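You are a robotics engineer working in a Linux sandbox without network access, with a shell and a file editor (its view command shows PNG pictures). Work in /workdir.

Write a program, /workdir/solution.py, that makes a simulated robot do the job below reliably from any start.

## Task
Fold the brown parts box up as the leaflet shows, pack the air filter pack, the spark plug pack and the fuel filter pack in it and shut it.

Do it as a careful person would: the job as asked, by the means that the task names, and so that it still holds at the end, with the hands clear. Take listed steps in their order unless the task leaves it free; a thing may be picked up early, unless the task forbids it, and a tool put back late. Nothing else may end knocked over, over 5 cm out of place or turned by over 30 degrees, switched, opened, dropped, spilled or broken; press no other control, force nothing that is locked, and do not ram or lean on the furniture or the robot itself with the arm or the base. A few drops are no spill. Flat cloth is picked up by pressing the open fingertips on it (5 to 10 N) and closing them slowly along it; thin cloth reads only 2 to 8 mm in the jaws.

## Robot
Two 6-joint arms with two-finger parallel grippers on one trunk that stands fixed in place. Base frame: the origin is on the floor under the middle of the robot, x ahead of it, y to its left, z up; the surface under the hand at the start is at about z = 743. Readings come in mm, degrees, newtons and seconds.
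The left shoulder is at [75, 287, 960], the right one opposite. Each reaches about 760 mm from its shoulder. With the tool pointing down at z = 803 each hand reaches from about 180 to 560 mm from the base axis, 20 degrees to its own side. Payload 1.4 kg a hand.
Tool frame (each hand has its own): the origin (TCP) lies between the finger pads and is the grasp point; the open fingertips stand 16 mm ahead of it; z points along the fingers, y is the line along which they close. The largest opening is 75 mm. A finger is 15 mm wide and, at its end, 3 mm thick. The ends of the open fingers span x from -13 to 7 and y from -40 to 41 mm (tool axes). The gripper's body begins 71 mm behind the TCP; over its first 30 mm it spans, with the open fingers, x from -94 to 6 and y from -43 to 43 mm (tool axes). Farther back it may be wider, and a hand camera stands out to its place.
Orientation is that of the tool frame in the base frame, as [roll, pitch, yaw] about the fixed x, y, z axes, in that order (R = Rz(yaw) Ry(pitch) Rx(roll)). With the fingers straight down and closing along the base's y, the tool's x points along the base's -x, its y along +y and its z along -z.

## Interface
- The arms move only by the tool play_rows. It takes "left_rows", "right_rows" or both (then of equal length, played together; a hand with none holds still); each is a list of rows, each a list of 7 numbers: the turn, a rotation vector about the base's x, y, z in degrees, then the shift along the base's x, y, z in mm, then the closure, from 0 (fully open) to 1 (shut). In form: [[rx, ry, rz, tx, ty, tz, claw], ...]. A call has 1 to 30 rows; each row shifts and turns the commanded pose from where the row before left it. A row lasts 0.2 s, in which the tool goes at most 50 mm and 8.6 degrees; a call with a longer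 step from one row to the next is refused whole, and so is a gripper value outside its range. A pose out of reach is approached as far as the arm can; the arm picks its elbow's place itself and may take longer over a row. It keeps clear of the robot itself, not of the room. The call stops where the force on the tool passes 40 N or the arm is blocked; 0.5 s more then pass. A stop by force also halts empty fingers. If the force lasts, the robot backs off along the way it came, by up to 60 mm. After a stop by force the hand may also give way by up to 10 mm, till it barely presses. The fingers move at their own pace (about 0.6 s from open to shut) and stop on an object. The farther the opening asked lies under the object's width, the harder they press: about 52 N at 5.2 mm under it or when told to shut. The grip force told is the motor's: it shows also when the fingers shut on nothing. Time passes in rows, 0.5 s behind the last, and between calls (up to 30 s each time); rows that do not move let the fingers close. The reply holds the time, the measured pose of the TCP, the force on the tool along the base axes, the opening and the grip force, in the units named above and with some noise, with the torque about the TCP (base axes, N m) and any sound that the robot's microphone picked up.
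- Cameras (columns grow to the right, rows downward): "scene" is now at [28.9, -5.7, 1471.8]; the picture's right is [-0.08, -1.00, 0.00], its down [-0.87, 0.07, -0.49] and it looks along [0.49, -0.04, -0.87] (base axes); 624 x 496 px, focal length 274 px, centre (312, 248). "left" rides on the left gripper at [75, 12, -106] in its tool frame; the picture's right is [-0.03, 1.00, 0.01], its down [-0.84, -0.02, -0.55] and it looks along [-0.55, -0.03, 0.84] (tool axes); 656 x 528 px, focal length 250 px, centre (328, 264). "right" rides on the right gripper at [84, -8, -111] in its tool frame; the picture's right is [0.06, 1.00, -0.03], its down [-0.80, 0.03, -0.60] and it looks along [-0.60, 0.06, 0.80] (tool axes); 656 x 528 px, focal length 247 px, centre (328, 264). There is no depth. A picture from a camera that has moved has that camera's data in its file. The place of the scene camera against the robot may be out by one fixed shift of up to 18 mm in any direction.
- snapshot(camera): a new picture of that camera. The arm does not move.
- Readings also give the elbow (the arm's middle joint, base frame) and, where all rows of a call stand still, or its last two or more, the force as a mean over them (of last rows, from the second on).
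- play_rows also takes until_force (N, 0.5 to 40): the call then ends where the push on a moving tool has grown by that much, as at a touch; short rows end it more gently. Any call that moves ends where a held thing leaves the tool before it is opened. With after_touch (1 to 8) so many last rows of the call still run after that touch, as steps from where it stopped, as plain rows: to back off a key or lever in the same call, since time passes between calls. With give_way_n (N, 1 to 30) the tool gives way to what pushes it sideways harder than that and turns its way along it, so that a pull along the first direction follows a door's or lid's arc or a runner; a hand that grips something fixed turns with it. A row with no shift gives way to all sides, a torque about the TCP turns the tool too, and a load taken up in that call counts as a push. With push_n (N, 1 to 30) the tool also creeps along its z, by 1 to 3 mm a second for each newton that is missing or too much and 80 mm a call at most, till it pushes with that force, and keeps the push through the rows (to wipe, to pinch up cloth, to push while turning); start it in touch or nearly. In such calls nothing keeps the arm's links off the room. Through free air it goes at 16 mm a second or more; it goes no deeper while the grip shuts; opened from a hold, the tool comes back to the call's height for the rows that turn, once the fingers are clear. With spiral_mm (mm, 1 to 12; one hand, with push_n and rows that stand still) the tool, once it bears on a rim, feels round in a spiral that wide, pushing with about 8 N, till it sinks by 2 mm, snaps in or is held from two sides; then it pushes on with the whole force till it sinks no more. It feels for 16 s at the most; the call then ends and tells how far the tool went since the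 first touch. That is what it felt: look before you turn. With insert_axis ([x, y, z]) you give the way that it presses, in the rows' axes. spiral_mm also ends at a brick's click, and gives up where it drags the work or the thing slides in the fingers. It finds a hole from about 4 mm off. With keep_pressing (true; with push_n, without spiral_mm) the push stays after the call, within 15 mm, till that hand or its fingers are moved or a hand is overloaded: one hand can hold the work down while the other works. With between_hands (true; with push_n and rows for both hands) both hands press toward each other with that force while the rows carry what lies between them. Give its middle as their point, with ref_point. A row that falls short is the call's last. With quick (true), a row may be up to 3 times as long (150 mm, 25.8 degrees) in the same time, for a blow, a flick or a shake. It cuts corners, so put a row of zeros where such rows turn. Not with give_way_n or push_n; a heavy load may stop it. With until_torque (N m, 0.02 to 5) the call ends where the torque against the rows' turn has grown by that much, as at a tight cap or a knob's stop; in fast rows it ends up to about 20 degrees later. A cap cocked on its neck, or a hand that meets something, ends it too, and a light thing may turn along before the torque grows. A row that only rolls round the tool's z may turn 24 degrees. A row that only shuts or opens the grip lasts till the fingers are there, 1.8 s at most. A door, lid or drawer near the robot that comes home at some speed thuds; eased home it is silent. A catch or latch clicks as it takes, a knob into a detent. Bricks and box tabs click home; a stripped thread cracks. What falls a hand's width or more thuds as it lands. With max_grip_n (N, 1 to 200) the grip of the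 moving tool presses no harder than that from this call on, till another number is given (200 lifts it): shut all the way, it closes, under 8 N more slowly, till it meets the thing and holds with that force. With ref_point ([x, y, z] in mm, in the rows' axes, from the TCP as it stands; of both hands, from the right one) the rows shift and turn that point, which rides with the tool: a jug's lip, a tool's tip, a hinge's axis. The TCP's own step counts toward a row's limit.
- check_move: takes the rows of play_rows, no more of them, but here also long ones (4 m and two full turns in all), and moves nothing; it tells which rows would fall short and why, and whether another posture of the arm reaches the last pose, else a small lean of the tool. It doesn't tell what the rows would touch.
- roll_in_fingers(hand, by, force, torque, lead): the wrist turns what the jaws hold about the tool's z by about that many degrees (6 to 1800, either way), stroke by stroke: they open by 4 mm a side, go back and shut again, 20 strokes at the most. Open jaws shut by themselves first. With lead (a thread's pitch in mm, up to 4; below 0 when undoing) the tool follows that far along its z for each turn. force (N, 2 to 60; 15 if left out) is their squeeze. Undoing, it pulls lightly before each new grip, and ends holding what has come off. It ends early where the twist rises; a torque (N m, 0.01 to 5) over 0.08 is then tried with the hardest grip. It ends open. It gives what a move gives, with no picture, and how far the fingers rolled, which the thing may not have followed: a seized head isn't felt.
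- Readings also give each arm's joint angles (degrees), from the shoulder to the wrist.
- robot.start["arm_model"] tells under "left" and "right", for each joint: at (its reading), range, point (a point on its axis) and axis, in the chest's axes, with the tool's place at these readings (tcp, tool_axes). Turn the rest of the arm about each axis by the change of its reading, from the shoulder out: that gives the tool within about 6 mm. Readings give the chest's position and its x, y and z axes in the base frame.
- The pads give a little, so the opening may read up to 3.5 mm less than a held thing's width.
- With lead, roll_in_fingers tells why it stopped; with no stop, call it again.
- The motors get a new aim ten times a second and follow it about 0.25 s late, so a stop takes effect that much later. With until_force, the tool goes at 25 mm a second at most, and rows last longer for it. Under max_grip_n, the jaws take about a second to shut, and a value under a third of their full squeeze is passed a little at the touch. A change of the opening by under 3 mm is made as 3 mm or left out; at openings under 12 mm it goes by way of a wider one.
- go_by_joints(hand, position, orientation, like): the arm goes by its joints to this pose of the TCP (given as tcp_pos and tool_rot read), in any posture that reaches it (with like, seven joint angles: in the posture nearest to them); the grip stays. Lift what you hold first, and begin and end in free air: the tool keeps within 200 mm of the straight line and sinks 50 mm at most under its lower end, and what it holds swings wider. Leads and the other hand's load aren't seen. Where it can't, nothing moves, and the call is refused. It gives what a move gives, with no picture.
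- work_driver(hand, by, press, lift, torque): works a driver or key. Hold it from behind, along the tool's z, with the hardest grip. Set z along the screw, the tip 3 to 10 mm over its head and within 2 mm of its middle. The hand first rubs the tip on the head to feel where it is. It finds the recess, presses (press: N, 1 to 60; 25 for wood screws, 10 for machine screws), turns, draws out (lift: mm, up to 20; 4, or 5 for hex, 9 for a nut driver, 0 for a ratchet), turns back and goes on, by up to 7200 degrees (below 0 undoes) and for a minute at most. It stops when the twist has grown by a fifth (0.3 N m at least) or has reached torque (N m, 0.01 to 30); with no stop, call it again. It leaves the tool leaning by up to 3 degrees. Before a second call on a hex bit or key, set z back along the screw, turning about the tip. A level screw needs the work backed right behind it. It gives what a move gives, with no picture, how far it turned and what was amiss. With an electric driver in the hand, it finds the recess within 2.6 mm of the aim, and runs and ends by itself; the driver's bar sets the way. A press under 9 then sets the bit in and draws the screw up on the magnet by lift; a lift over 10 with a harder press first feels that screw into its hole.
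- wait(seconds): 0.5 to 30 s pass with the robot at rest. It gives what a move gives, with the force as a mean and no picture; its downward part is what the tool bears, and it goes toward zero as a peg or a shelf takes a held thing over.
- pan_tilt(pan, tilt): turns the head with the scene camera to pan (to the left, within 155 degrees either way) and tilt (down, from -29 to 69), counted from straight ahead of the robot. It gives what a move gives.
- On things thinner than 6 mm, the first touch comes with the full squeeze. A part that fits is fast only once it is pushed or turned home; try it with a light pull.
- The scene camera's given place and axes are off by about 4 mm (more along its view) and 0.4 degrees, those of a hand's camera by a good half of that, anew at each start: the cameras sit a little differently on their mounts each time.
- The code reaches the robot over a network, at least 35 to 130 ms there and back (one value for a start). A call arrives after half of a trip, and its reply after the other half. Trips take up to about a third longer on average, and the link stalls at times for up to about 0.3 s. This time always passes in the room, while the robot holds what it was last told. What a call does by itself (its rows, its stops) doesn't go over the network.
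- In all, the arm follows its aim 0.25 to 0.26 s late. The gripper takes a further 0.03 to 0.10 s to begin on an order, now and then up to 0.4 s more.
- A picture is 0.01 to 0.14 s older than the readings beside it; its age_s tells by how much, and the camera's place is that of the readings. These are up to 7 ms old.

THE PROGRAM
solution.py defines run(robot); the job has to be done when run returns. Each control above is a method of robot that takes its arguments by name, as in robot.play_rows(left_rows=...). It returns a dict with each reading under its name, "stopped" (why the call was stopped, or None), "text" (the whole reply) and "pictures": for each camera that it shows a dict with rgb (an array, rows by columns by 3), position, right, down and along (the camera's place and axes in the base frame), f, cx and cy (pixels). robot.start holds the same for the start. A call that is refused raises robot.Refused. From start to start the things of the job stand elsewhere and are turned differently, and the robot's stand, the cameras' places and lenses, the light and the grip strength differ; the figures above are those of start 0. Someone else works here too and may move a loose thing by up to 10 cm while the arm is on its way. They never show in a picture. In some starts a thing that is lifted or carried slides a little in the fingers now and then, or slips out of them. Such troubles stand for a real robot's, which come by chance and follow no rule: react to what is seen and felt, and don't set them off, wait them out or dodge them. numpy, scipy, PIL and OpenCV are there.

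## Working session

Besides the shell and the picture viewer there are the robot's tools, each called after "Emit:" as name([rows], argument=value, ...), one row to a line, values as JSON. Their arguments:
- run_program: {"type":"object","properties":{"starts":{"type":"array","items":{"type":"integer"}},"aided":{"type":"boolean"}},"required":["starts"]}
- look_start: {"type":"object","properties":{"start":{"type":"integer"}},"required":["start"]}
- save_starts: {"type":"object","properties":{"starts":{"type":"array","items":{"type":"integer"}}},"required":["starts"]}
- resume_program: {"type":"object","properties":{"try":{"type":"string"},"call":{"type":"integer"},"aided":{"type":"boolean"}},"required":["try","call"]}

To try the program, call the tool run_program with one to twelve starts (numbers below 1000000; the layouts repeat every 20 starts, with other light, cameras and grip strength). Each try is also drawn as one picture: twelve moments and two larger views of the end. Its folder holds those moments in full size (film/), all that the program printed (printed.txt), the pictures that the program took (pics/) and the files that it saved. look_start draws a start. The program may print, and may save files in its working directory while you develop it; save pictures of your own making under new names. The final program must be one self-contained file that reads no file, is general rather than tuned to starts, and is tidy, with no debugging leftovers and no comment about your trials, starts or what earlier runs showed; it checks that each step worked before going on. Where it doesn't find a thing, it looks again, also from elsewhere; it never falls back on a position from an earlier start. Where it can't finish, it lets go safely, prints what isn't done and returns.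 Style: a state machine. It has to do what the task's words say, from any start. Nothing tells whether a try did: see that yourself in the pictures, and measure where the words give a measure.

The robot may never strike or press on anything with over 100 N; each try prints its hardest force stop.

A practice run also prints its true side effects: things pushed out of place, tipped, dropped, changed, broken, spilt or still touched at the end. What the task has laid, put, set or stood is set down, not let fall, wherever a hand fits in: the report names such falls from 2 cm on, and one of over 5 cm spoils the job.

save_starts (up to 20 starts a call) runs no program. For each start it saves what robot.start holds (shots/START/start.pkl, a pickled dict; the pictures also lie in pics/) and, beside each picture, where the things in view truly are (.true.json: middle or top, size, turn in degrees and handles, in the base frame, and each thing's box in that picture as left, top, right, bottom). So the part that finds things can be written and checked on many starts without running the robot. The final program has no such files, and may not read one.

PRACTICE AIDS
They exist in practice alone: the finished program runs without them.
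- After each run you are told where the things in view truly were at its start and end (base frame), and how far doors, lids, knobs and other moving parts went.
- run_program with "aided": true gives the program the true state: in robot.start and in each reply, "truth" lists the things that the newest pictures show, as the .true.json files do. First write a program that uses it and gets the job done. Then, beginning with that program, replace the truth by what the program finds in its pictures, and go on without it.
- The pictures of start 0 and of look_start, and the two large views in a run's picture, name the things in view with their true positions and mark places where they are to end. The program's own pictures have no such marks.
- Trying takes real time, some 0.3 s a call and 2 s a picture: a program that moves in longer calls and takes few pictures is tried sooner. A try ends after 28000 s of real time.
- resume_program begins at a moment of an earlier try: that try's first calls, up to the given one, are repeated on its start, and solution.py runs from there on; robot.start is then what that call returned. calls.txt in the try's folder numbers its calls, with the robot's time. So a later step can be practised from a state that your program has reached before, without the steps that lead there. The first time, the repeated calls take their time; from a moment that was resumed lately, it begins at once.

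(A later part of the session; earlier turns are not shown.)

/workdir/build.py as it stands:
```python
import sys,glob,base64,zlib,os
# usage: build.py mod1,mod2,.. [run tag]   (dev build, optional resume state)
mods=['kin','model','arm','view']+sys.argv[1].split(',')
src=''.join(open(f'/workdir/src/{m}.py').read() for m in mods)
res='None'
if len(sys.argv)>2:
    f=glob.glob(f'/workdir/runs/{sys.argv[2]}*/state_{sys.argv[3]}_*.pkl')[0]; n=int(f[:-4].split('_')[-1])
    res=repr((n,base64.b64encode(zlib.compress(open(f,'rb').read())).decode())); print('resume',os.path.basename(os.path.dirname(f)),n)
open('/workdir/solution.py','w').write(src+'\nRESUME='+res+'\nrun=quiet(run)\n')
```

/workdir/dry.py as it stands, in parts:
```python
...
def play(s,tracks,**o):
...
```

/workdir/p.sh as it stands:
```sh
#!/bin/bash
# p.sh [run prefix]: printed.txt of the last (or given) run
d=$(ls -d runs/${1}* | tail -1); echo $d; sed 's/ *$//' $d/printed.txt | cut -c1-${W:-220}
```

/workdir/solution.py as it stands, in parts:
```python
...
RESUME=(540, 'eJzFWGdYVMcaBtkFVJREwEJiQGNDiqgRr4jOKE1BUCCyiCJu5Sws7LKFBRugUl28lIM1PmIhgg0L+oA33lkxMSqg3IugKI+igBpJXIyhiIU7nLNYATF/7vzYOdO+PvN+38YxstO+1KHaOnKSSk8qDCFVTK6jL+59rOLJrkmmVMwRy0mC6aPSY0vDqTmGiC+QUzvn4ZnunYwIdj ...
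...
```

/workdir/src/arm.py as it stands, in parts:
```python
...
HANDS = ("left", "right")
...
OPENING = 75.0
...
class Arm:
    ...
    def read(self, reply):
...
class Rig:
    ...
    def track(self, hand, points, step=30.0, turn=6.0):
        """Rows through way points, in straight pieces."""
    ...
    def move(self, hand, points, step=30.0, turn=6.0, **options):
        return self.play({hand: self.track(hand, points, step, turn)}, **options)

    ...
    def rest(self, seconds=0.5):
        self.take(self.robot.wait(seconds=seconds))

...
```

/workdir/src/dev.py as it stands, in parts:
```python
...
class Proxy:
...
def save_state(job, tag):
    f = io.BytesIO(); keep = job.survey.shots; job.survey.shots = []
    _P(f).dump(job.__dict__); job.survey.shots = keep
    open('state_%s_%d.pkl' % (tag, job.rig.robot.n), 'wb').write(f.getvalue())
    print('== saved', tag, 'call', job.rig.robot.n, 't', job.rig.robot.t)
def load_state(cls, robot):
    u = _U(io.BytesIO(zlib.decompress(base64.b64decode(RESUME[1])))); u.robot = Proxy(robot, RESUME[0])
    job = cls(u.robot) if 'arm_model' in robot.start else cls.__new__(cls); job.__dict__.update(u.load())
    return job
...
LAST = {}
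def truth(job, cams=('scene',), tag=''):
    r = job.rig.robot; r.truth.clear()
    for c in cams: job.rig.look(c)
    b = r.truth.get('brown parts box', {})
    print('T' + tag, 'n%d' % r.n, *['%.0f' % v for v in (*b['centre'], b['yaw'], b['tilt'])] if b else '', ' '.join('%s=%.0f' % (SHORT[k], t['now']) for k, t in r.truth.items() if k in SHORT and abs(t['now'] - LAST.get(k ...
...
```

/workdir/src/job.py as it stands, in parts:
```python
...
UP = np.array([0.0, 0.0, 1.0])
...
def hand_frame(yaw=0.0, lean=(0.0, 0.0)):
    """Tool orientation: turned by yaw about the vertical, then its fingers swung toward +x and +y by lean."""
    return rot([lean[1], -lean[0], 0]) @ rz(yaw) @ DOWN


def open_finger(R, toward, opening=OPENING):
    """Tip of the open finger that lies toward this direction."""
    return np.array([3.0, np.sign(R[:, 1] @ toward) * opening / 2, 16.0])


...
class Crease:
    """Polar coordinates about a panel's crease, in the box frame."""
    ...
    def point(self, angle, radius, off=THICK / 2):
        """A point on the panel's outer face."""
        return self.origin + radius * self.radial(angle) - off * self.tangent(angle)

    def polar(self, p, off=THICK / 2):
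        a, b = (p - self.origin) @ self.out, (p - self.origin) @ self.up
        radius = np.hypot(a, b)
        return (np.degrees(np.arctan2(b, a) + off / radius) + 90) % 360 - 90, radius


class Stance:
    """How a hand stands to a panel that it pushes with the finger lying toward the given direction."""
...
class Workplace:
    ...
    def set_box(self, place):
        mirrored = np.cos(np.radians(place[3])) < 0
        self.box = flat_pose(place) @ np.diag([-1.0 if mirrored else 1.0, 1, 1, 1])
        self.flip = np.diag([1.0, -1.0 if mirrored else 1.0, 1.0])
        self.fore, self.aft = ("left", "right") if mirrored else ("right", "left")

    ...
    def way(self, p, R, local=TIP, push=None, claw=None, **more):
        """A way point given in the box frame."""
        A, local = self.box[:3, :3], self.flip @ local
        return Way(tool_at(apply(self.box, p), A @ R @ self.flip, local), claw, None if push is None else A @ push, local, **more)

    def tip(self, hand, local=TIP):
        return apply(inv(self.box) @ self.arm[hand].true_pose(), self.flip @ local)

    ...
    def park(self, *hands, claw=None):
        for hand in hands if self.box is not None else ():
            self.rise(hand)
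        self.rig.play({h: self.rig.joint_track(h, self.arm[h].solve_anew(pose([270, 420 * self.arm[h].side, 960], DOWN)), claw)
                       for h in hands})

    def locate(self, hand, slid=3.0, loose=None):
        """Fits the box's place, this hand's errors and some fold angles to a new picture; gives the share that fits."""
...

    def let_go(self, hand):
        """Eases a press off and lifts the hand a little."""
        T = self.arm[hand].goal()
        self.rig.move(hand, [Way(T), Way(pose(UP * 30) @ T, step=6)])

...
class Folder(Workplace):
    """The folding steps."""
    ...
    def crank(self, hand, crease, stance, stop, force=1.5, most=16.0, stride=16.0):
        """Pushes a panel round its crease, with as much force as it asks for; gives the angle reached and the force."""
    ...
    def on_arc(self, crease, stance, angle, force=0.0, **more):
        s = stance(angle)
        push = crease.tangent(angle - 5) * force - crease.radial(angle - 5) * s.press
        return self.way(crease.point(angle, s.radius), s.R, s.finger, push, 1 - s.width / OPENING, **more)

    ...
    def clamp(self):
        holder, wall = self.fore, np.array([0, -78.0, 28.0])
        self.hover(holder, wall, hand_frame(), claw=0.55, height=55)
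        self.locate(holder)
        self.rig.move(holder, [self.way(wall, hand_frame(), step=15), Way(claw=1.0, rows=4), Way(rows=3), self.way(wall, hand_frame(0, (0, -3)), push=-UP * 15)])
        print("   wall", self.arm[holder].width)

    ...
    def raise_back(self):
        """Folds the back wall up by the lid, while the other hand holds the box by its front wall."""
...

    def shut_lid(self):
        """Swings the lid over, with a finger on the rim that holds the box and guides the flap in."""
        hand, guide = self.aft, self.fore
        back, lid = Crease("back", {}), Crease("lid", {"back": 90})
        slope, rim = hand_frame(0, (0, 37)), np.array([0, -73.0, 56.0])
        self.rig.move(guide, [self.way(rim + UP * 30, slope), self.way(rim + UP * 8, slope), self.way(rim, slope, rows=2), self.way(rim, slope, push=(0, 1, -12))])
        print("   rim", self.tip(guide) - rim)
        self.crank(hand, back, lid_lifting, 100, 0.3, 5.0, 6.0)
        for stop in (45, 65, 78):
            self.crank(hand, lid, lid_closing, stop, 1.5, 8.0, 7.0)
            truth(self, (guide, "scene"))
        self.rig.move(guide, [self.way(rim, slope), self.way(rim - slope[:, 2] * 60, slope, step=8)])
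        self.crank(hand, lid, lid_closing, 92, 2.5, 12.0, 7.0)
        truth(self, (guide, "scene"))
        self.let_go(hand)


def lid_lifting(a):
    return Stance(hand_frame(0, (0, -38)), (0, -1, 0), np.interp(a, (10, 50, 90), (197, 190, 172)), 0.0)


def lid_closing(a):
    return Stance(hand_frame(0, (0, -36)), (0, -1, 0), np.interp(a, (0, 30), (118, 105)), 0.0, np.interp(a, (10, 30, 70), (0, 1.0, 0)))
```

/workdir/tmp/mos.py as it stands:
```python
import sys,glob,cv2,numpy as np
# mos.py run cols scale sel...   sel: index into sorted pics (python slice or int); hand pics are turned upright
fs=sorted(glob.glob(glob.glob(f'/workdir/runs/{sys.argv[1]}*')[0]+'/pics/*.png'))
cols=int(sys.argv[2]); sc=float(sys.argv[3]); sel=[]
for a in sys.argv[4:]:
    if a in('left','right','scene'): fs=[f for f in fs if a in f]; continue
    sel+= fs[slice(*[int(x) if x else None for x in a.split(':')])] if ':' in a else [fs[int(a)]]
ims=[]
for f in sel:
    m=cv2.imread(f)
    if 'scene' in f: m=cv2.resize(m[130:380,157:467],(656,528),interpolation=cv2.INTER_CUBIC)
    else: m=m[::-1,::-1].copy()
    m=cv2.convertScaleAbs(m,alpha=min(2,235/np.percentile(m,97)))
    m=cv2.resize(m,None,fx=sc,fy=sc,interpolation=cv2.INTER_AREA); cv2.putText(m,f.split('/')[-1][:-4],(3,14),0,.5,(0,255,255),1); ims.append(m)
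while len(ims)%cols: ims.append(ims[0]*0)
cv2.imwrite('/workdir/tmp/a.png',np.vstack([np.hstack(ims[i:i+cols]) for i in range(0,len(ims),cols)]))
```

Emit:
resume_program(try="038_start1", call=540, aided=true)

```text
start 1: the program ran to its end; ended at 787 s after 37 calls; force stops 0; side effects: kit box lid is still touched; picture: runs/040_start1/film.png
truly, at the start (base frame, mm): brown parts box middle [324.0, -103.0, 734.0], turned 2.0 degrees; air filter pack middle [324.0, -352.0, 743.0], turned 176.0 degrees; brown parts box inside top [324.0, -101.0, 735.0], turned 2.0 degrees; spark plug pack middle [484.0, -377.0, 745.0], turned -32.0 degrees; fuel filter pack middle [420.0, 356.0, 744.0], turned -130.0 degrees; brown parts box inner wall middle [328.0, -270.0, 734.0], turned to -0.0 degrees (shut 90.0, open 0.0); brown parts box wall top middle [327.0, -241.0, 734.0], turned to -0.0 degrees (shut 90.0, open 0.0); brown parts box lid middle [318.0, 109.0, 734.0], turned to 0.0 degrees (shut 90.0, open 0.0); brown parts box front wall middle [327.0, -211.0, 734.0], turned to -0.0 degrees (shut 90.0, open 0.0); brown parts box back wall middle [321.0, 6.0, 734.0], turned to -0.0 degrees (shut 90.0, open 0.0); brown parts box left lid wing middle [205.0, 109.0, 734.0], turned to 0.0 degrees (shut 90.0, open 0.0); brown parts box left back ear middle [198.0, 2.0, 734.0], turned to 0.0 degrees (shut 90.0, open 0.0); brown parts box right front ear middle [450.0, -207.0, 734.0], turned to -0.0 degrees (shut 90.0, open 0.0); brown parts box lid flap middle [315.0, 207.0, 734.0], turned to 0.0 degrees (shut 90.0, open 0.0); brown parts box left front ear middle [204.0, -213.0, 734.0], turned to -0.0 degrees (shut 90.0, open 0.0); brown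 parts box right lid wing middle [430.0, 115.0, 734.0], turned to 0.0 degrees (shut 90.0, open 0.0)
truly, at the end (base frame, mm): brown parts box middle [389.0, -77.0, 734.0], turned -1.0 degrees; air filter pack middle [324.0, -352.0, 743.0], turned 176.0 degrees; brown parts box inside top [389.0, -75.0, 735.0], turned -1.0 degrees; spark plug pack middle [484.0, -377.0, 745.0], turned -32.0 degrees; fuel filter pack middle [420.0, 356.0, 744.0], turned -130.0 degrees; brown parts box lid flap middle [391.0, 81.0, 928.0], turned to 83.4 degrees (shut 90.0, open 0.0); brown parts box wall top middle [389.0, -156.0, 787.0], turned to 88.2 degrees (shut 90.0, open 0.0); brown parts box inner wall middle [389.0, -152.0, 761.0], turned to 91.0 degrees (shut 90.0, open 0.0); brown parts box front wall middle [389.0, -159.0, 761.0], turned to 89.5 degrees (shut 90.0, open 0.0); brown parts box lid middle [391.0, 67.0, 847.0], turned to 9.3 degrees (shut 90.0, open 0.0); brown parts box right front ear middle [456.0, -156.0, 761.0], turned to 89.6 degrees (shut 90.0, open 0.0); brown parts box left front ear middle [321.0, -155.0, 761.0], turned to 89.6 degrees (shut 90.0, open 0.0); brown parts box right lid wing middle [483.0, 50.0, 859.0], turned to 89.7 degrees (shut 90.0, open 0.0); brown parts box left lid wing middle [299.0, 51.0, 859.0], turned to 92.7 degrees (shut 90.0, open 0.0); brown parts box right side middle [486.0, -78.0, 761.0], turned to 89.2 degrees (shut 90.0, open 0.0); brown parts box left side middle [292.0, -76.0, 761.0], turned to 89.2 degrees (shut 90.0, open 0.0)
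truly, parts that move: brown parts box inner wall turns from 90 (shut) to 0 (open) degrees: -0 at the start, -0 to 91 on the way, 91 at the end; brown parts box wall top turns from 90 (shut) to 0 (open) degrees: -0 at the start, -0 to 89.7 on the way, 88.2 at the end; brown parts box lid turns from 90 (shut) to 0 (open) degrees: 0 at the start, -0.4 to 23.4 on the way, 9.3 at the end; brown parts box front wall turns from 90 (shut) to 0 (open) degrees: -0 at the start, -0 to 90.5 on the way, 89.5 at the end; brown parts box back wall turns from 90 (shut) to 0 (open) degrees: -0 at the start, -0 to -0 on the way, 0 at the end; brown parts box left lid wing turns from 90 (shut) to 0 (open) degrees: 0 at the start, 0 to 92.7 on the way, 92.7 at the end; brown parts box left back ear turns from 90 (shut) to 0 (open) degrees: 0 at the start, 0 to 92.2 on the way, 92.2 at the end; brown parts box right front ear turns from 90 (shut) to 0 (open) degrees: -0 at the start, -0 to 90 on the way, 89.6 at the end
```

```bash
cd /workdir && W=330 ./p.sh
```

```text
runs/040_start1
   flap 2.6
T n545 390 -75 734 0 0 rim=90 flap=50 inner=91 front=90 fear+=90 fear-=90 lid=13 wing+=90 side+=89 side-=89 wing-=93
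T n547 390 -75 734 0 0 flap=83 lid=-0
   crank 8/195/0.5 13/196/0.1 17/194/0.0 22/193/0.0 26/192/0.0 31/192/0.0 35/190/0.0 39/189/0.0 44/187/0.0 48/186/0.0 53/185/0.0 58/183/0.0 63/179/0.0 69/179/0.0 74/179/0.0 80/176/0.0 85/174/0.0 91/173/0.0 96/173/0.0
T n569 390 -75 734 0 0 lid=10
   crank 17/113/1.5 23/107/1.0
T n573 390 -75 734 0 0 lid=23
T n577 389 -77 734 -1 0 lid=9
== saved back call 577 t 786.5
```

```bash
cd /workdir && cat > src/exp2.py <<'E'

def run(robot):
    job=load_state(Folder,robot); job.rig.carrying=False
    job.shut_lid(); job.park(job.fore); job.park(job.aft); truth(job); save_state(job,'shut')
    job.rig.rest(30); LAST.clear(); truth(job)
E
python3 build.py job,dev,exp2 040 back
```

```text
resume 040_start1 577
```

Emit:
resume_program(try="040_start1", call=577, aided=true)

```text
start 1: the program ran to its end; ended at 884 s after 67 calls; force stops 0; side effects: none; picture: runs/041_start1/film.png
truly, at the start (base frame, mm): brown parts box middle [324.0, -103.0, 734.0], turned 2.0 degrees; air filter pack middle [324.0, -352.0, 743.0], turned 176.0 degrees; brown parts box inside top [324.0, -101.0, 735.0], turned 2.0 degrees; spark plug pack middle [484.0, -377.0, 745.0], turned -32.0 degrees; fuel filter pack middle [420.0, 356.0, 744.0], turned -130.0 degrees; brown parts box inner wall middle [328.0, -270.0, 734.0], turned to -0.0 degrees (shut 90.0, open 0.0); brown parts box wall top middle [327.0, -241.0, 734.0], turned to -0.0 degrees (shut 90.0, open 0.0); brown parts box lid middle [318.0, 109.0, 734.0], turned to 0.0 degrees (shut 90.0, open 0.0); brown parts box front wall middle [327.0, -211.0, 734.0], turned to -0.0 degrees (shut 90.0, open 0.0); brown parts box back wall middle [321.0, 6.0, 734.0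], turned to -0.0 degrees (shut 90.0, open 0.0); brown parts box left lid wing middle [205.0, 109.0, 734.0], turned to 0.0 degrees (shut 90.0, open 0.0); brown parts box left back ear middle [198.0, 2.0, 734.0], turned to 0.0 degrees (shut 90.0, open 0.0); brown parts box right front ear middle [450.0, -207.0, 734.0], turned to -0.0 degrees (shut 90.0, open 0.0); brown parts box lid flap middle [315.0, 207.0, 734.0], turned to 0.0 degrees (shut 90.0, open 0.0); brown parts box left front ear middle [204.0, -213.0, 734.0], turned to -0.0 degrees (shut 90.0, open 0.0); brown parts box right lid wing middle [430.0, 115.0, 734.0], turned to 0.0 degrees (shut 90.0, open 0.0)
truly, at the end (base frame, mm): brown parts box middle [385.0, -171.0, 734.0], turned -2.0 degrees; air filter pack middle [324.0, -352.0, 743.0], turned 176.0 degrees; brown parts box inside top [385.0, -169.0, 735.0], turned -2.0 degrees; spark plug pack middle [484.0, -377.0, 745.0], turned -32.0 degrees; fuel filter pack middle [420.0, 356.0, 744.0], turned -130.0 degrees; brown parts box left front ear middle [315.0, -247.0, 761.0], turned to 89.6 degrees (shut 90.0, open 0.0); brown parts box wall top middle [382.0, -249.0, 787.0], turned to 88.2 degrees (shut 90.0, open 0.0); brown parts box front wall middle [382.0, -253.0, 761.0], turned to 89.5 degrees (shut 90.0, open 0.0); brown parts box inner wall middle [382.0, -245.0, 761.0], turned to 91.1 degrees (shut 90.0, open 0.0); brown parts box right front ear middle [450.0, -251.0, 761.0], turned to 89.6 degrees (shut 90.0, open 0.0); brown parts box left side middle [288.0, -167.0, 761.0], turned to 89.2 degrees (shut 90.0, open 0.0); brown parts box left lid wing middle [298.0, -59.0, 855.0], turned to 92.6 degrees (shut 90.0, open 0.0); brown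 parts box right side middle [482.0, -174.0, 761.0], turned to 89.2 degrees (shut 90.0, open 0.0); brown parts box left back ear middle [320.0, -91.0, 761.0], turned to 91.9 degrees (shut 90.0, open 0.0); brown parts box lid middle [389.0, -43.0, 849.0], turned to 34.9 degrees (shut 90.0, open 0.0); brown parts box lid flap middle [390.0, -26.0, 946.0], turned to -8.1 degrees (shut 90.0, open 0.0)
truly, parts that move: brown parts box inner wall turns from 90 (shut) to 0 (open) degrees: -0 at the start, -0 to 91.1 on the way, 91.1 at the end; brown parts box wall top turns from 90 (shut) to 0 (open) degrees: -0 at the start, -0 to 89.7 on the way, 88.2 at the end; brown parts box lid turns from 90 (shut) to 0 (open) degrees: 0 at the start, -0.4 to 66.9 on the way, 34.9 at the end; brown parts box front wall turns from 90 (shut) to 0 (open) degrees: -0 at the start, -0 to 90.5 on the way, 89.5 at the end; brown parts box back wall turns from 90 (shut) to 0 (open) degrees: -0 at the start, -0 to 90.9 on the way, 71.4 at the end; brown parts box left lid wing turns from 90 (shut) to 0 (open) degrees: 0 at the start, 0 to 92.7 on the way, 92.6 at the end; brown parts box left back ear turns from 90 (shut) to 0 (open) degrees: 0 at the start, 0 to 101.8 on the way, 91.9 at the end; brown parts box right front ear turns from 90 (shut) to 0 (open) degrees: -0 at the start, -0 to 90 on the way, 89.6 at the end
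```

```bash
cd /workdir && W=330 ./p.sh; python3 tmp/mos.py 041 4 0.5 0:8
```

```text
runs/041_start1
   rim [ -5.8 -13.2 -24. ]
   crank 66/179/0.3 73/178/0.0 79/179/0.0 85/177/0.0 92/173/0.0 98/172/0.0 104/172/0.0
   crank 28/105/1.5 35/99/0.8 40/103/0.4 43/103/0.3
T n591 388 -98 751 -2 12 inner=91 rim=88 front=90 lid=26 fear+=90 fear-=90 back=91 wing+=90 bear+=102 flap=83 wing-=93 bear-=94
   crank 48/103/1.5 53/100/1.3 57/99/1.2 60/97/1.2 63/94/1.4
T n598 390 -108 740 -2 5 lid=51 flap=58 bear-=101
   crank 67/91/1.5 70/89/1.5 71/89/1.6 71/89/2.1 71/89/2.7 71/90/3.3 72/90/3.8 72/90/4.4 72/90/5.0 72/90/5.5 73/90/6.1 73/91/6.7 73/90/7.2 74/91/7.8 74/91/8.0
T n615 391 -115 734 -2 0 lid=56 flap=43
   crank 79/102/2.5 79/103/3.1 79/103/3.7 79/103/4.3 80/102/4.8 80/102/5.4 80/103/6.0 80/103/6.6 80/103/7.1 80/102/7.7 81/102/8.3 81/102/8.9 81/102/9.5 81/102/10.0 81/102/10.6 82/102/11.2 82/102/11.7 82/102/12.0
T n636 391 -125 734 -4 0 lid=67 flap=-55
T n642 385 -171 734 -2 0 side-=89 side+=89 bear-=92 lid=35 flap=-8
== saved shut call 642 t 852.8
T n644 385 -171 734 -2 0 fear-=90 rim=88 front=90 inner=91 fear+=90 side-=89 wing-=93 side+=89 bear-=92 lid=35 flap=-8
```

View /workdir/tmp/a.png

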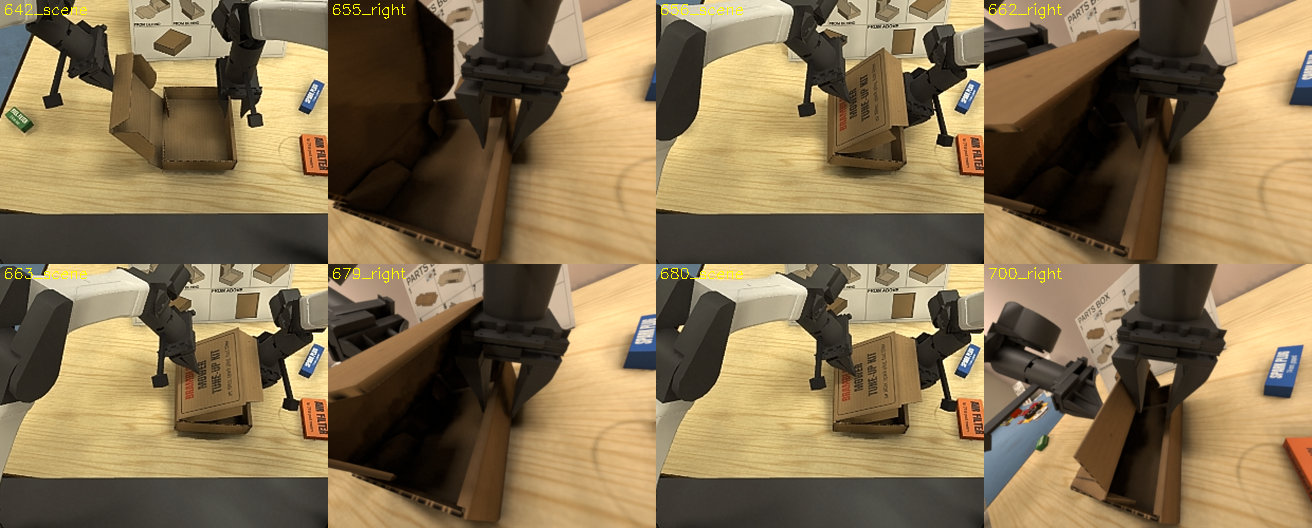

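```bash
cd /workdir && sed -i 's/self.way(rim + UP \* 30, slope), /self.way(rim + UP * 30, slope, claw=1.0), Way(rows=2), /' src/job.py && python3 build.py job,dev,exp2 040 back
```

```text
resume 040_start1 577
```

Emit:
resume_program(try="040_start1", call=577, aided=true)

```text
start 1: the program ran to its end; ended at 857 s after 40 calls; force stops 0; side effects: none; picture: runs/042_start1/film.png
truly, at the start (base frame, mm): brown parts box middle [324.0, -103.0, 734.0], turned 2.0 degrees; air filter pack middle [324.0, -352.0, 743.0], turned 176.0 degrees; brown parts box inside top [324.0, -101.0, 735.0], turned 2.0 degrees; spark plug pack middle [484.0, -377.0, 745.0], turned -32.0 degrees; fuel filter pack middle [420.0, 356.0, 744.0], turned -130.0 degrees; brown parts box inner wall middle [328.0, -270.0, 734.0], turned to -0.0 degrees (shut 90.0, open 0.0); brown parts box wall top middle [327.0, -241.0, 734.0], turned to -0.0 degrees (shut 90.0, open 0.0); brown parts box lid middle [318.0, 109.0, 734.0], turned to 0.0 degrees (shut 90.0, open 0.0); brown parts box front wall middle [327.0, -211.0, 734.0], turned to -0.0 degrees (shut 90.0, open 0.0); brown parts box back wall middle [321.0, 6.0, 734.0], turned to -0.0 degrees (shut 90.0, open 0.0); brown parts box left lid wing middle [205.0, 109.0, 734.0], turned to 0.0 degrees (shut 90.0, open 0.0); brown parts box left back ear middle [198.0, 2.0, 734.0], turned to 0.0 degrees (shut 90.0, open 0.0); brown parts box right front ear middle [450.0, -207.0, 734.0], turned to -0.0 degrees (shut 90.0, open 0.0); brown parts box lid flap middle [315.0, 207.0, 734.0], turned to 0.0 degrees (shut 90.0, open 0.0); brown parts box left front ear middle [204.0, -213.0, 734.0], turned to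 -0.0 degrees (shut 90.0, open 0.0); brown parts box right lid wing middle [430.0, 115.0, 734.0], turned to 0.0 degrees (shut 90.0, open 0.0)
truly, at the end (base frame, mm): brown parts box middle [367.0, -314.0, 734.0], turned -8.0 degrees; air filter pack middle [316.0, -420.0, 743.0], turned 172.0 degrees; brown parts box inside top [367.0, -312.0, 735.0], turned -8.0 degrees; spark plug pack middle [479.0, -418.0, 745.0], turned 13.0 degrees; fuel filter pack middle [420.0, 356.0, 744.0], turned -130.0 degrees; brown parts box wall top middle [356.0, -392.0, 787.0], turned to 88.5 degrees (shut 90.0, open 0.0); brown parts box front wall middle [356.0, -395.0, 761.0], turned to 89.5 degrees (shut 90.0, open 0.0); brown parts box inner wall middle [357.0, -388.0, 761.0], turned to 90.8 degrees (shut 90.0, open 0.0); brown parts box left side middle [271.0, -301.0, 761.0], turned to 89.2 degrees (shut 90.0, open 0.0); brown parts box left back ear middle [311.0, -228.0, 761.0], turned to 91.5 degrees (shut 90.0, open 0.0); brown parts box right side middle [463.0, -327.0, 761.0], turned to 89.2 degrees (shut 90.0, open 0.0); brown parts box left lid wing middle [299.0, -143.0, 841.0], turned to 92.7 degrees (shut 90.0, open 0.0); brown parts box right back ear middle [444.0, -252.0, 761.0], turned to 101.2 degrees (shut 90.0, open 0.0); brown parts box back wall middle [381.0, -213.0, 751.0], turned to 40.9 degrees (shut 90.0, open 0.0); brown parts box lid middle [391.0, -142.0, 825.0], turned to 6.8 degrees (shut 90.0, open 0.0); brown parts box lid flap middle [396.0, -106.0, 898.0], turned to 83.7 degrees (shut 90.0, open 0.0)
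truly, parts that move: brown parts box inner wall turns from 90 (shut) to 0 (open) degrees: -0 at the start, -0 to 91 on the way, 90.8 at the end; brown parts box wall top turns from 90 (shut) to 0 (open) degrees: -0 at the start, -0 to 88.5 on the way, 88.5 at the end; brown parts box lid turns from 90 (shut) to 0 (open) degrees: 0 at the start, 0 to 22 on the way, 6.8 at the end; brown parts box front wall turns from 90 (shut) to 0 (open) degrees: -0 at the start, -0 to 89.5 on the way, 89.5 at the end; brown parts box back wall turns from 90 (shut) to 0 (open) degrees: -0 at the start, -0 to 90.5 on the way, 40.9 at the end; brown parts box left lid wing turns from 90 (shut) to 0 (open) degrees: 0 at the start, 0 to 92.7 on the way, 92.7 at the end; brown parts box left back ear turns from 90 (shut) to 0 (open) degrees: 0 at the start, 0 to 91.8 on the way, 91.5 at the end; brown parts box right front ear turns from 90 (shut) to 0 (open) degrees: -0 at the start, -0 to -0 on the way, -0 at the end
```

```bash
cd /workdir && W=260 ./p.sh; python3 tmp/mos.py 042 4 0.5 1 3 5 6 7 8 9 10
```

```text
runs/042_start1
   rim [-0.6 -0.7 -2.6]
   crank 66/179/0.3 72/178/0.0 78/177/0.0 84/176/0.0 90/172/0.0 96/173/0.0 102/172/0.0
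   crank 26/107/1.5 32/104/0.9 39/103/0.4 45/103/0.1
T n591 372 -245 734 -9 0 back=52 lid=8 flap=83 bear-=92 bear+=102 wing-=93 wing+=90 side-=89 side+=89 inner=91 rim=88 front=90
   crank 53/102/1.5 61/102/1.0 65/106/0.4
T n596 373 -249 734 -9 0
   crank 69/107/1.5 71/109/1.5 71/110/1.9 72/109/2.4 74/109/2.9 74/108/3.3 77/106/3.8
T n605 372 -277 734 -9 0 back=35 lid=22 flap=86
   crank 92/100/2.5
T n609 367 -314 734 -8 0 lid=7 flap=90
T n615 367 -314 734 -8 0 back=41 flap=84
== saved shut call 615 t 826.0
T n617 367 -314 734 -8 0 rim=88 front=90 inner=91 side-=89 bear-=92 side+=89 wing-=93 bear+=101 back=41 lid=7 flap=84
```

View /workdir/tmp/a.png

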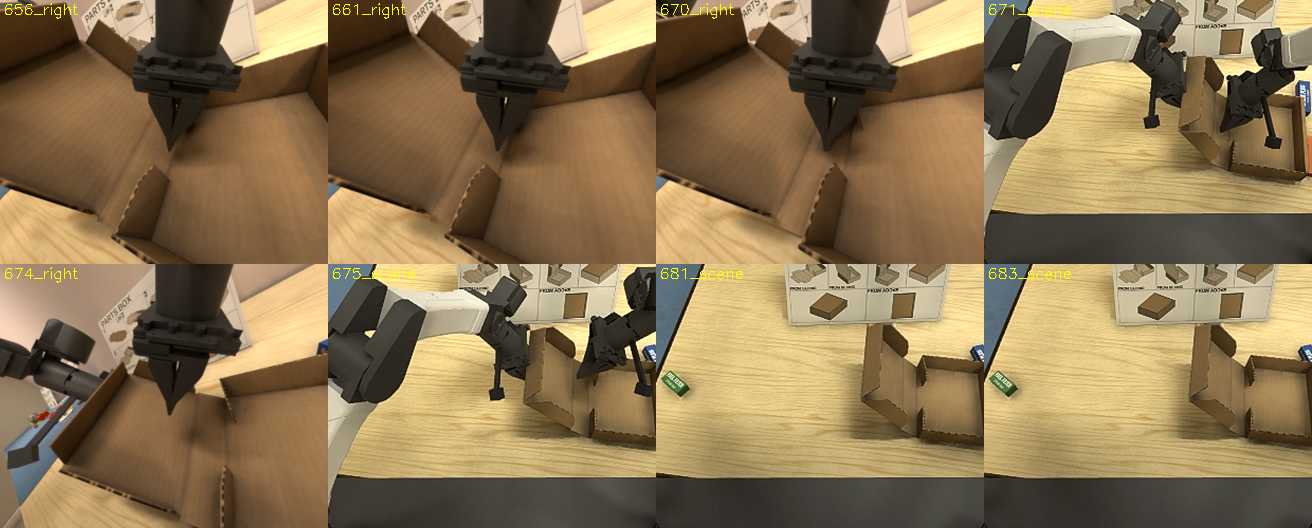

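```bash
cd /workdir
python3 - <<'E'
s=open('src/job.py').read()
i=s.index('    def shut_lid(self):')
s=s[:i]+'''    def shut_lid(self):
        """Swings the lid over against a backing finger, which then tucks the flap in."""
        hand, guide = self.aft, self.fore
        back, lid = Crease("back", {}), Crease("lid", {"back": 90})
        slope = hand_frame(0, (0, 45))
        self.rig.move(guide, [self.way((0, -100, 75), slope, claw=1.0), self.way((0, -95, 46), slope), self.way((0, -85.5, 45), slope, rows=2)])
        self.rig.move(hand, [self.on_arc(back, lid_lifting, a, 0.5) for a in range(65, 100, 5)] + [self.on_arc(lid, lid_closing, a, 1.5) for a in range(18, 67, 4)])
        print("   lid", lid.polar(self.tip(hand, lid_closing(66).finger)))
        truth(self, (guide, "scene"))

        def tucking(a, flap, radius):
            return self.way(Crease("flap", {"back": 90, "lid": a}).point(flap, radius), slope, np.array([4.0, 2.0, 16.0]), rows=2)

        self.rig.move(guide, [self.way((0, -108, 55), slope), self.way((0, -105, 100), slope), tucking(66, 60, 26), tucking(66, 85, 26), tucking(66, 110, 26)])
        truth(self, (guide,))
        steps = ((70, 25), (74, 24), (77, 22), (79, 20))
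        self.rig.play({guide: self.rig.track(guide, [tucking(a, 110, r) for a, r in steps]),
                       hand: self.rig.track(hand, [self.on_arc(lid, lid_closing, a, 1.5, rows=2) for a, _ in steps])})
        truth(self, (guide,))
        self.rig.move(guide, [self.way((0, -100, 80), slope, step=10), self.way((0, -130, 90), slope)])
        truth(self, (guide,))
        self.crank(hand, lid, lid_closing, 94, 2.5, 14.0, 7.0)
        truth(self, (guide, "scene"))
        self.let_go(hand)


def lid_lifting(a):
    return Stance(hand_frame(0, (0, -38)), (0, -1, 0), np.interp(a, (10, 50, 90), (197, 190, 172)), 0.0)


def lid_closing(a):
    return Stance(hand_frame(0, (0, -36)), (0, -1, 0), np.interp(a, (10, 62, 80), (116, 64, 59)), np.interp(a, (25, 55), (0, OPENING)))
'''
open('src/job.py','w').write(s)
E
cat > src/exp2.py <<'E'

def run(robot):
    if RESUME: job=load_state(Folder,robot); job.rig.carrying=False; job.locate(job.fore)
    else:
        job=Folder(Proxy(robot)); job.park(*HANDS); job.set_box([390,-75,735,1]); job.angles['flap']=83; job.clamp(); job.raise_back()
    job.shut_lid(); job.park(job.fore); job.park(job.aft); truth(job); save_state(job,'shut')
    job.rig.rest(30); LAST.clear(); truth(job)
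E
python3 build.py job,dev,exp2; python3 dry.py | sed 's/  *$//'; python3 build.py job,dev,exp2 040 back
```

```text
dry done
resume 040_start1 577
```

Emit:
resume_program(try="040_start1", call=577, aided=true)

```text
start 1: the program ran to its end; ended at 862 s after 41 calls; force stops 0; side effects: none; picture: runs/043_start1/film.png
truly, at the start (base frame, mm): brown parts box middle [324.0, -103.0, 734.0], turned 2.0 degrees; air filter pack middle [324.0, -352.0, 743.0], turned 176.0 degrees; brown parts box inside top [324.0, -101.0, 735.0], turned 2.0 degrees; spark plug pack middle [484.0, -377.0, 745.0], turned -32.0 degrees; fuel filter pack middle [420.0, 356.0, 744.0], turned -130.0 degrees; brown parts box inner wall middle [328.0, -270.0, 734.0], turned to -0.0 degrees (shut 90.0, open 0.0); brown parts box wall top middle [327.0, -241.0, 734.0], turned to -0.0 degrees (shut 90.0, open 0.0); brown parts box lid middle [318.0, 109.0, 734.0], turned to 0.0 degrees (shut 90.0, open 0.0); brown parts box front wall middle [327.0, -211.0, 734.0], turned to -0.0 degrees (shut 90.0, open 0.0); brown parts box back wall middle [321.0, 6.0, 734.0], turned to -0.0 degrees (shut 90.0, open 0.0); brown parts box left lid wing middle [205.0, 109.0, 734.0], turned to 0.0 degrees (shut 90.0, open 0.0); brown parts box left back ear middle [198.0, 2.0, 734.0], turned to 0.0 degrees (shut 90.0, open 0.0); brown parts box right front ear middle [450.0, -207.0, 734.0], turned to -0.0 degrees (shut 90.0, open 0.0); brown parts box lid flap middle [315.0, 207.0, 734.0], turned to 0.0 degrees (shut 90.0, open 0.0); brown parts box left front ear middle [204.0, -213.0, 734.0], turned to -0.0 degrees (shut 90.0, open 0.0); brown parts box right lid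 wing middle [430.0, 115.0, 734.0], turned to 0.0 degrees (shut 90.0, open 0.0)
truly, at the end (base frame, mm): brown parts box middle [386.0, -192.0, 734.0], turned -2.0 degrees; air filter pack middle [324.0, -352.0, 743.0], turned 176.0 degrees; brown parts box inside top [386.0, -190.0, 735.0], turned -2.0 degrees; spark plug pack middle [484.0, -377.0, 745.0], turned -32.0 degrees; fuel filter pack middle [420.0, 356.0, 744.0], turned -130.0 degrees; brown parts box wall top middle [384.0, -271.0, 787.0], turned to 88.1 degrees (shut 90.0, open 0.0); brown parts box front wall middle [384.0, -274.0, 761.0], turned to 89.5 degrees (shut 90.0, open 0.0); brown parts box inner wall middle [384.0, -267.0, 761.0], turned to 91.1 degrees (shut 90.0, open 0.0); brown parts box left side middle [289.0, -189.0, 761.0], turned to 89.2 degrees (shut 90.0, open 0.0); brown parts box right side middle [483.0, -195.0, 761.0], turned to 89.2 degrees (shut 90.0, open 0.0); brown parts box left lid wing middle [298.0, -70.0, 855.0], turned to 92.7 degrees (shut 90.0, open 0.0); brown parts box left back ear middle [321.0, -113.0, 761.0], turned to 92.0 degrees (shut 90.0, open 0.0); brown parts box lid flap middle [390.0, -54.0, 928.0], turned to 83.3 degrees (shut 90.0, open 0.0); brown parts box lid middle [390.0, -54.0, 847.0], turned to 27.5 degrees (shut 90.0, open 0.0); brown parts box right back ear middle [456.0, -122.0, 761.0], turned to 101.7 degrees (shut 90.0, open 0.0); brown parts box back wall middle [389.0, -92.0, 753.0], turned to 47.0 degrees (shut 90.0, open 0.0)
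truly, parts that move: brown parts box inner wall turns from 90 (shut) to 0 (open) degrees: -0 at the start, -0 to 91.1 on the way, 91.1 at the end; brown parts box wall top turns from 90 (shut) to 0 (open) degrees: -0 at the start, -0 to 88.2 on the way, 88.1 at the end; brown parts box lid turns from 90 (shut) to 0 (open) degrees: 0 at the start, 0 to 51.9 on the way, 27.5 at the end; brown parts box front wall turns from 90 (shut) to 0 (open) degrees: -0 at the start, -0 to 89.5 on the way, 89.5 at the end; brown parts box back wall turns from 90 (shut) to 0 (open) degrees: -0 at the start, -0 to 90.8 on the way, 47 at the end; brown parts box left lid wing turns from 90 (shut) to 0 (open) degrees: 0 at the start, 0 to 92.7 on the way, 92.7 at the end; brown parts box left back ear turns from 90 (shut) to 0 (open) degrees: 0 at the start, 0 to 98 on the way, 92 at the end; brown parts box right front ear turns from 90 (shut) to 0 (open) degrees: -0 at the start, -0 to -0 on the way, -0 at the end
```

```bash
cd /workdir && W=260 ./p.sh; python3 tmp/mos.py 043 4 0.5 1:9
```

```text
runs/043_start1
   locate right 0.58 147 [-0.1 -4.3  0. ] [ 0.7 -1.8 -1. ] []
   lid (np.float64(55.36282040324704), np.float64(82.77371152265437))
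T n582 389 -84 734 -1 0 rim=88 front=90 lid=51 inner=91 back=91 flap=83 bear+=102 wing+=90 bear-=92 wing-=93 side+=89
T n584 389 -84 734 -1 0 side-=89
T n586 389 -85 734 -1 0 fear-=90 bear-=97
T n588 389 -85 734 -1 0
   crank 56/85/2.5 55/84/3.8 56/84/4.4 56/84/5.0 56/84/5.5 56/84/6.1 56/84/6.7 56/84/7.3 57/84/7.9 57/84/8.4 57/84/9.0 57/84/9.6 57/84/10.1 58/84/10.7 58/84/11.3 58/84/11.9 58/83/12.3 59/83/12.9 59/83/13.5 59/83/14.0
T n610 390 -85 734 -1 0
T n616 386 -192 734 -2 0 bear-=92 lid=28 back=47
== saved shut call 616 t 831.5
T n618 386 -192 734 -2 0 rim=88 front=90 inner=91 side-=89 side+=89 wing-=93 bear-=92 flap=83 lid=28 bear+=102 back=47
```

View /workdir/tmp/a.png

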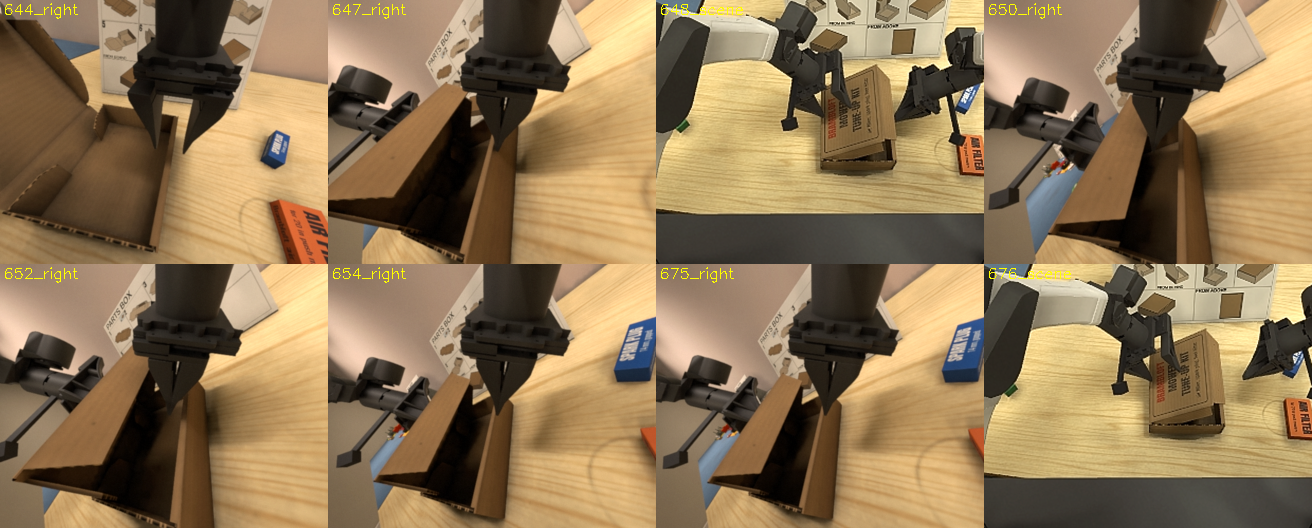

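```bash
cd /workdir && python3 - <<'E'
s=open('src/job.py').read()
s=s.replace("np.interp(a, (10, 62, 80), (116, 64, 59)), np.interp(a, (25, 55), (0, OPENING)))","min(116, 53 / np.sin(np.radians(max(a, 1)))), np.interp(a, (5, 25), (0, OPENING)))")
s=s.replace('''        print("   lid", lid.polar(self.tip(hand, lid_closing(66).finger)))
''','''        print("   lid", lid.polar(self.tip(hand, lid_closing(66).finger)), self.tip(guide))
        self.angles.update(back=90, lid=66)
        self.locate(guide, 7, {"lid": 5, "flap": 8})
''')
open('src/job.py','w').write(s)
E
python3 build.py job,dev,exp2; python3 dry.py | sed 's/  *$//'; python3 build.py job,dev,exp2 040 back
```

```text
dry done
resume 040_start1 577
```

Emit:
resume_program(try="040_start1", call=577, aided=true)

```text
start 1: the program ran to its end; ended at 855 s after 35 calls; force stops 0; side effects: none; picture: runs/044_start1/film.png
truly, at the start (base frame, mm): brown parts box middle [324.0, -103.0, 734.0], turned 2.0 degrees; air filter pack middle [324.0, -352.0, 743.0], turned 176.0 degrees; brown parts box inside top [324.0, -101.0, 735.0], turned 2.0 degrees; spark plug pack middle [484.0, -377.0, 745.0], turned -32.0 degrees; fuel filter pack middle [420.0, 356.0, 744.0], turned -130.0 degrees; brown parts box inner wall middle [328.0, -270.0, 734.0], turned to -0.0 degrees (shut 90.0, open 0.0); brown parts box wall top middle [327.0, -241.0, 734.0], turned to -0.0 degrees (shut 90.0, open 0.0); brown parts box lid middle [318.0, 109.0, 734.0], turned to 0.0 degrees (shut 90.0, open 0.0); brown parts box front wall middle [327.0, -211.0, 734.0], turned to -0.0 degrees (shut 90.0, open 0.0); brown parts box back wall middle [321.0, 6.0, 734.0], turned to -0.0 degrees (shut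 90.0, open 0.0); brown parts box left lid wing middle [205.0, 109.0, 734.0], turned to 0.0 degrees (shut 90.0, open 0.0); brown parts box left back ear middle [198.0, 2.0, 734.0], turned to 0.0 degrees (shut 90.0, open 0.0); brown parts box right front ear middle [450.0, -207.0, 734.0], turned to -0.0 degrees (shut 90.0, open 0.0); brown parts box lid flap middle [315.0, 207.0, 734.0], turned to 0.0 degrees (shut 90.0, open 0.0); brown parts box left front ear middle [204.0, -213.0, 734.0], turned to -0.0 degrees (shut 90.0, open 0.0); brown parts box right lid wing middle [430.0, 115.0, 734.0], turned to 0.0 degrees (shut 90.0, open 0.0)
truly, at the end (base frame, mm): brown parts box middle [387.0, -96.0, 734.0], turned -2.0 degrees; air filter pack middle [324.0, -352.0, 743.0], turned 176.0 degrees; brown parts box inside top [387.0, -95.0, 735.0], turned -2.0 degrees; spark plug pack middle [484.0, -377.0, 745.0], turned -32.0 degrees; fuel filter pack middle [420.0, 356.0, 744.0], turned -130.0 degrees; brown parts box wall top middle [385.0, -175.0, 787.0], turned to 88.0 degrees (shut 90.0, open 0.0); brown parts box front wall middle [385.0, -178.0, 761.0], turned to 89.5 degrees (shut 90.0, open 0.0); brown parts box inner wall middle [385.0, -171.0, 761.0], turned to 91.3 degrees (shut 90.0, open 0.0); brown parts box left side middle [290.0, -93.0, 761.0], turned to 89.2 degrees (shut 90.0, open 0.0); brown parts box lid flap middle [389.0, -38.0, 928.0], turned to 65.3 degrees (shut 90.0, open 0.0); brown parts box lid middle [390.0, 1.0, 850.0], turned to 52.5 degrees (shut 90.0, open 0.0); brown parts box left lid wing middle [298.0, -17.0, 848.0], turned to 92.6 degrees (shut 90.0, open 0.0); brown parts box right side middle [484.0, -99.0, 761.0], turned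 to 89.2 degrees (shut 90.0, open 0.0)
truly, parts that move: brown parts box inner wall turns from 90 (shut) to 0 (open) degrees: -0 at the start, -0 to 91.3 on the way, 91.3 at the end; brown parts box wall top turns from 90 (shut) to 0 (open) degrees: -0 at the start, -0 to 88.2 on the way, 88 at the end; brown parts box lid turns from 90 (shut) to 0 (open) degrees: 0 at the start, 0 to 87.3 on the way, 52.5 at the end; brown parts box front wall turns from 90 (shut) to 0 (open) degrees: -0 at the start, -0 to 89.5 on the way, 89.5 at the end; brown parts box back wall turns from 90 (shut) to 0 (open) degrees: -0 at the start, -0 to 90.5 on the way, 68.7 at the end; brown parts box left lid wing turns from 90 (shut) to 0 (open) degrees: 0 at the start, 0 to 92.7 on the way, 92.6 at the end; brown parts box left back ear turns from 90 (shut) to 0 (open) degrees: 0 at the start, 0 to 92 on the way, 89.3 at the end; brown parts box right front ear turns from 90 (shut) to 0 (open) degrees: -0 at the start, -0 to -0 on the way, -0 at the end
```

```bash
cd /workdir && W=260 ./p.sh; python3 tmp/mos.py 044 4 0.5 2:10
```

```text
runs/044_start1
   locate right 0.57 147 [-0.1 -4.3  0. ] [ 0.8 -1.8 -1. ] []
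   lid (np.float64(61.12488955663761), np.float64(70.86396212032797)) [  3.2 -88.7  44.4]
   locate right 0.85 236 [-0.5  2.8 -0.3] [0.7 1.5 2.6] [ 7.1 -0.5]
T n583 391 -84 734 -2 0 rim=88 front=90 inner=91 lid=57 back=90 flap=83 bear+=102 bear-=92 wing+=90 wing-=93 side+=89
T n585 391 -84 734 -2 0 flap=93 fear-=90 side-=89
T n587 391 -84 734 -1 0 lid=66
T n589 391 -84 734 -1 0 flap=84
   crank 83/65/2.5 85/63/3.8 86/63/4.2 87/63/4.6 88/62/5.1 89/63/5.6 89/62/6.0 90/62/6.5 91/63/7.0 91/62/7.4 91/62/8.0 92/62/8.6 92/62/9.1
T n604 391 -84 734 -1 0 back=88 lid=87 flap=40
T n610 387 -96 734 -2 0 flap=65 lid=52
== saved shut call 610 t 824.4
T n612 387 -96 734 -2 0 rim=88 front=90 inner=91 side-=89 flap=65 lid=52 wing-=93 side+=89
```

View /workdir/tmp/a.png

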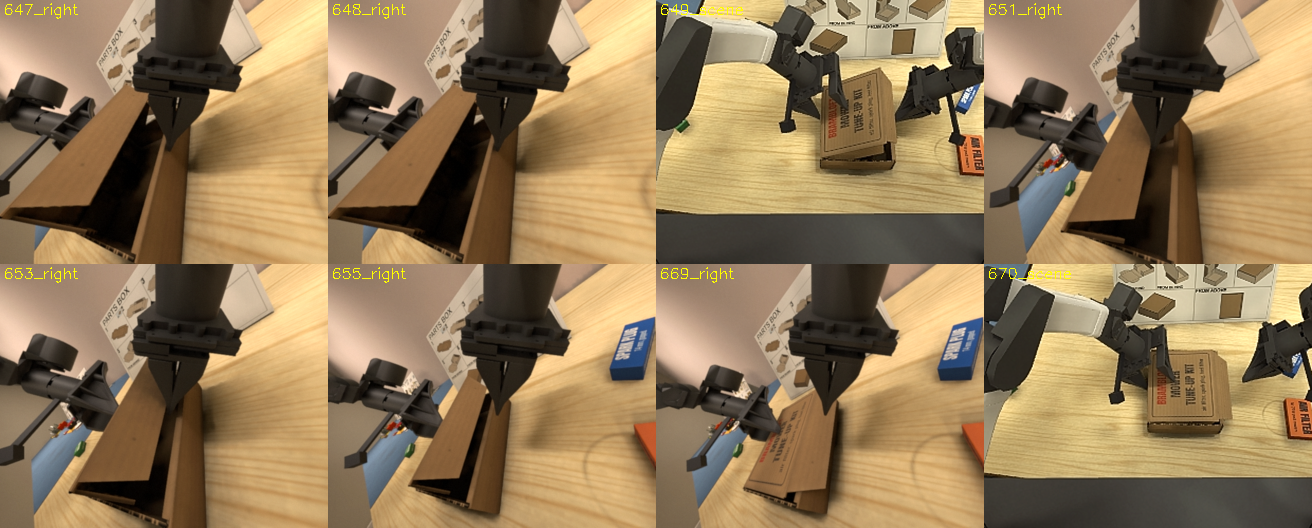

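```bash
cd /workdir
python3 - <<'E'
s=open('src/job.py').read()
i=s.index('        print("   lid", lid.polar'); j=s.index('def lid_lifting')
s=s[:i]+'''        truth(self, (guide,))
        R = hand_frame(0, (0, 20))

        def fork(a, radius, width):
            return lid.point(a, radius), R, open_finger(R, (0, 1, 0), width), 1 - width / OPENING

        p, _, finger, claw = fork(44, 138, 65)
        self.rig.move(guide, [self.way((0, -115, 55), slope), self.way((0, -120, 165), R), self.way(p, R, finger, claw=claw, rows=3)])
        lag = self.steer(guide, [fork(a, 138, 65) for a in (56, 64, 66, 66)])
        self.angles.update(back=90, lid=66)
        self.locate(guide, 7, {"lid": 2, "flap": 6})
        truth(self, (guide,))
        lag = self.steer(guide, [fork(66, 140, 40), fork(66, 130, 38), fork(66, 120, 38), fork(66, 116, 38), fork(66, 116, 38)], lag)
        print("   lag", lag); truth(self, (guide,))
        lag = self.steer(guide, [fork(a, 115, 38) for a in (70, 74, 77, 78)], lag)
        print("   lag", lag); truth(self, (guide,))
        self.steer(guide, [fork(78, 130, 38), fork(78, 140, 38), fork(78, 138, 65)], lag * UP)
        truth(self, (guide,))
        self.let_go(hand)
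        p, _, finger, _ = fork(92, 135, 65)
        self.rig.move(guide, [self.way(p, R, finger, -UP * 2, step=6), self.way(p, R, finger, -UP * 8, rows=3)])
        print("   lid", lid.polar(self.tip(guide, finger))); truth(self, (guide,))
        self.let_go(guide)


'''+s[j:]
s=s.replace("for a in range(18, 67, 4)])","for a in range(18, 63, 4)])")
s=s.replace('''    def let_go(self, hand):''','''    def steer(self, hand, steps, lag=np.zeros(3)):
        """Takes a fingertip through (point, orientation, fingertip, closure) steps, making up for how far it yields."""
        for p, R, local, claw in steps:
            self.rig.move(hand, [self.way(p + lag, R, local, claw=claw, step=10, rows=2)])
            lag = np.clip(lag + 0.8 * (p - self.tip(hand, local)), -15, 15)
        return lag

    def let_go(self, hand):''')
open('src/job.py','w').write(s)
E
python3 build.py job,dev,exp2; python3 dry.py | sed 's/  *$//'; python3 build.py job,dev,exp2 040 back
```

```text
dry done
resume 040_start1 577
```

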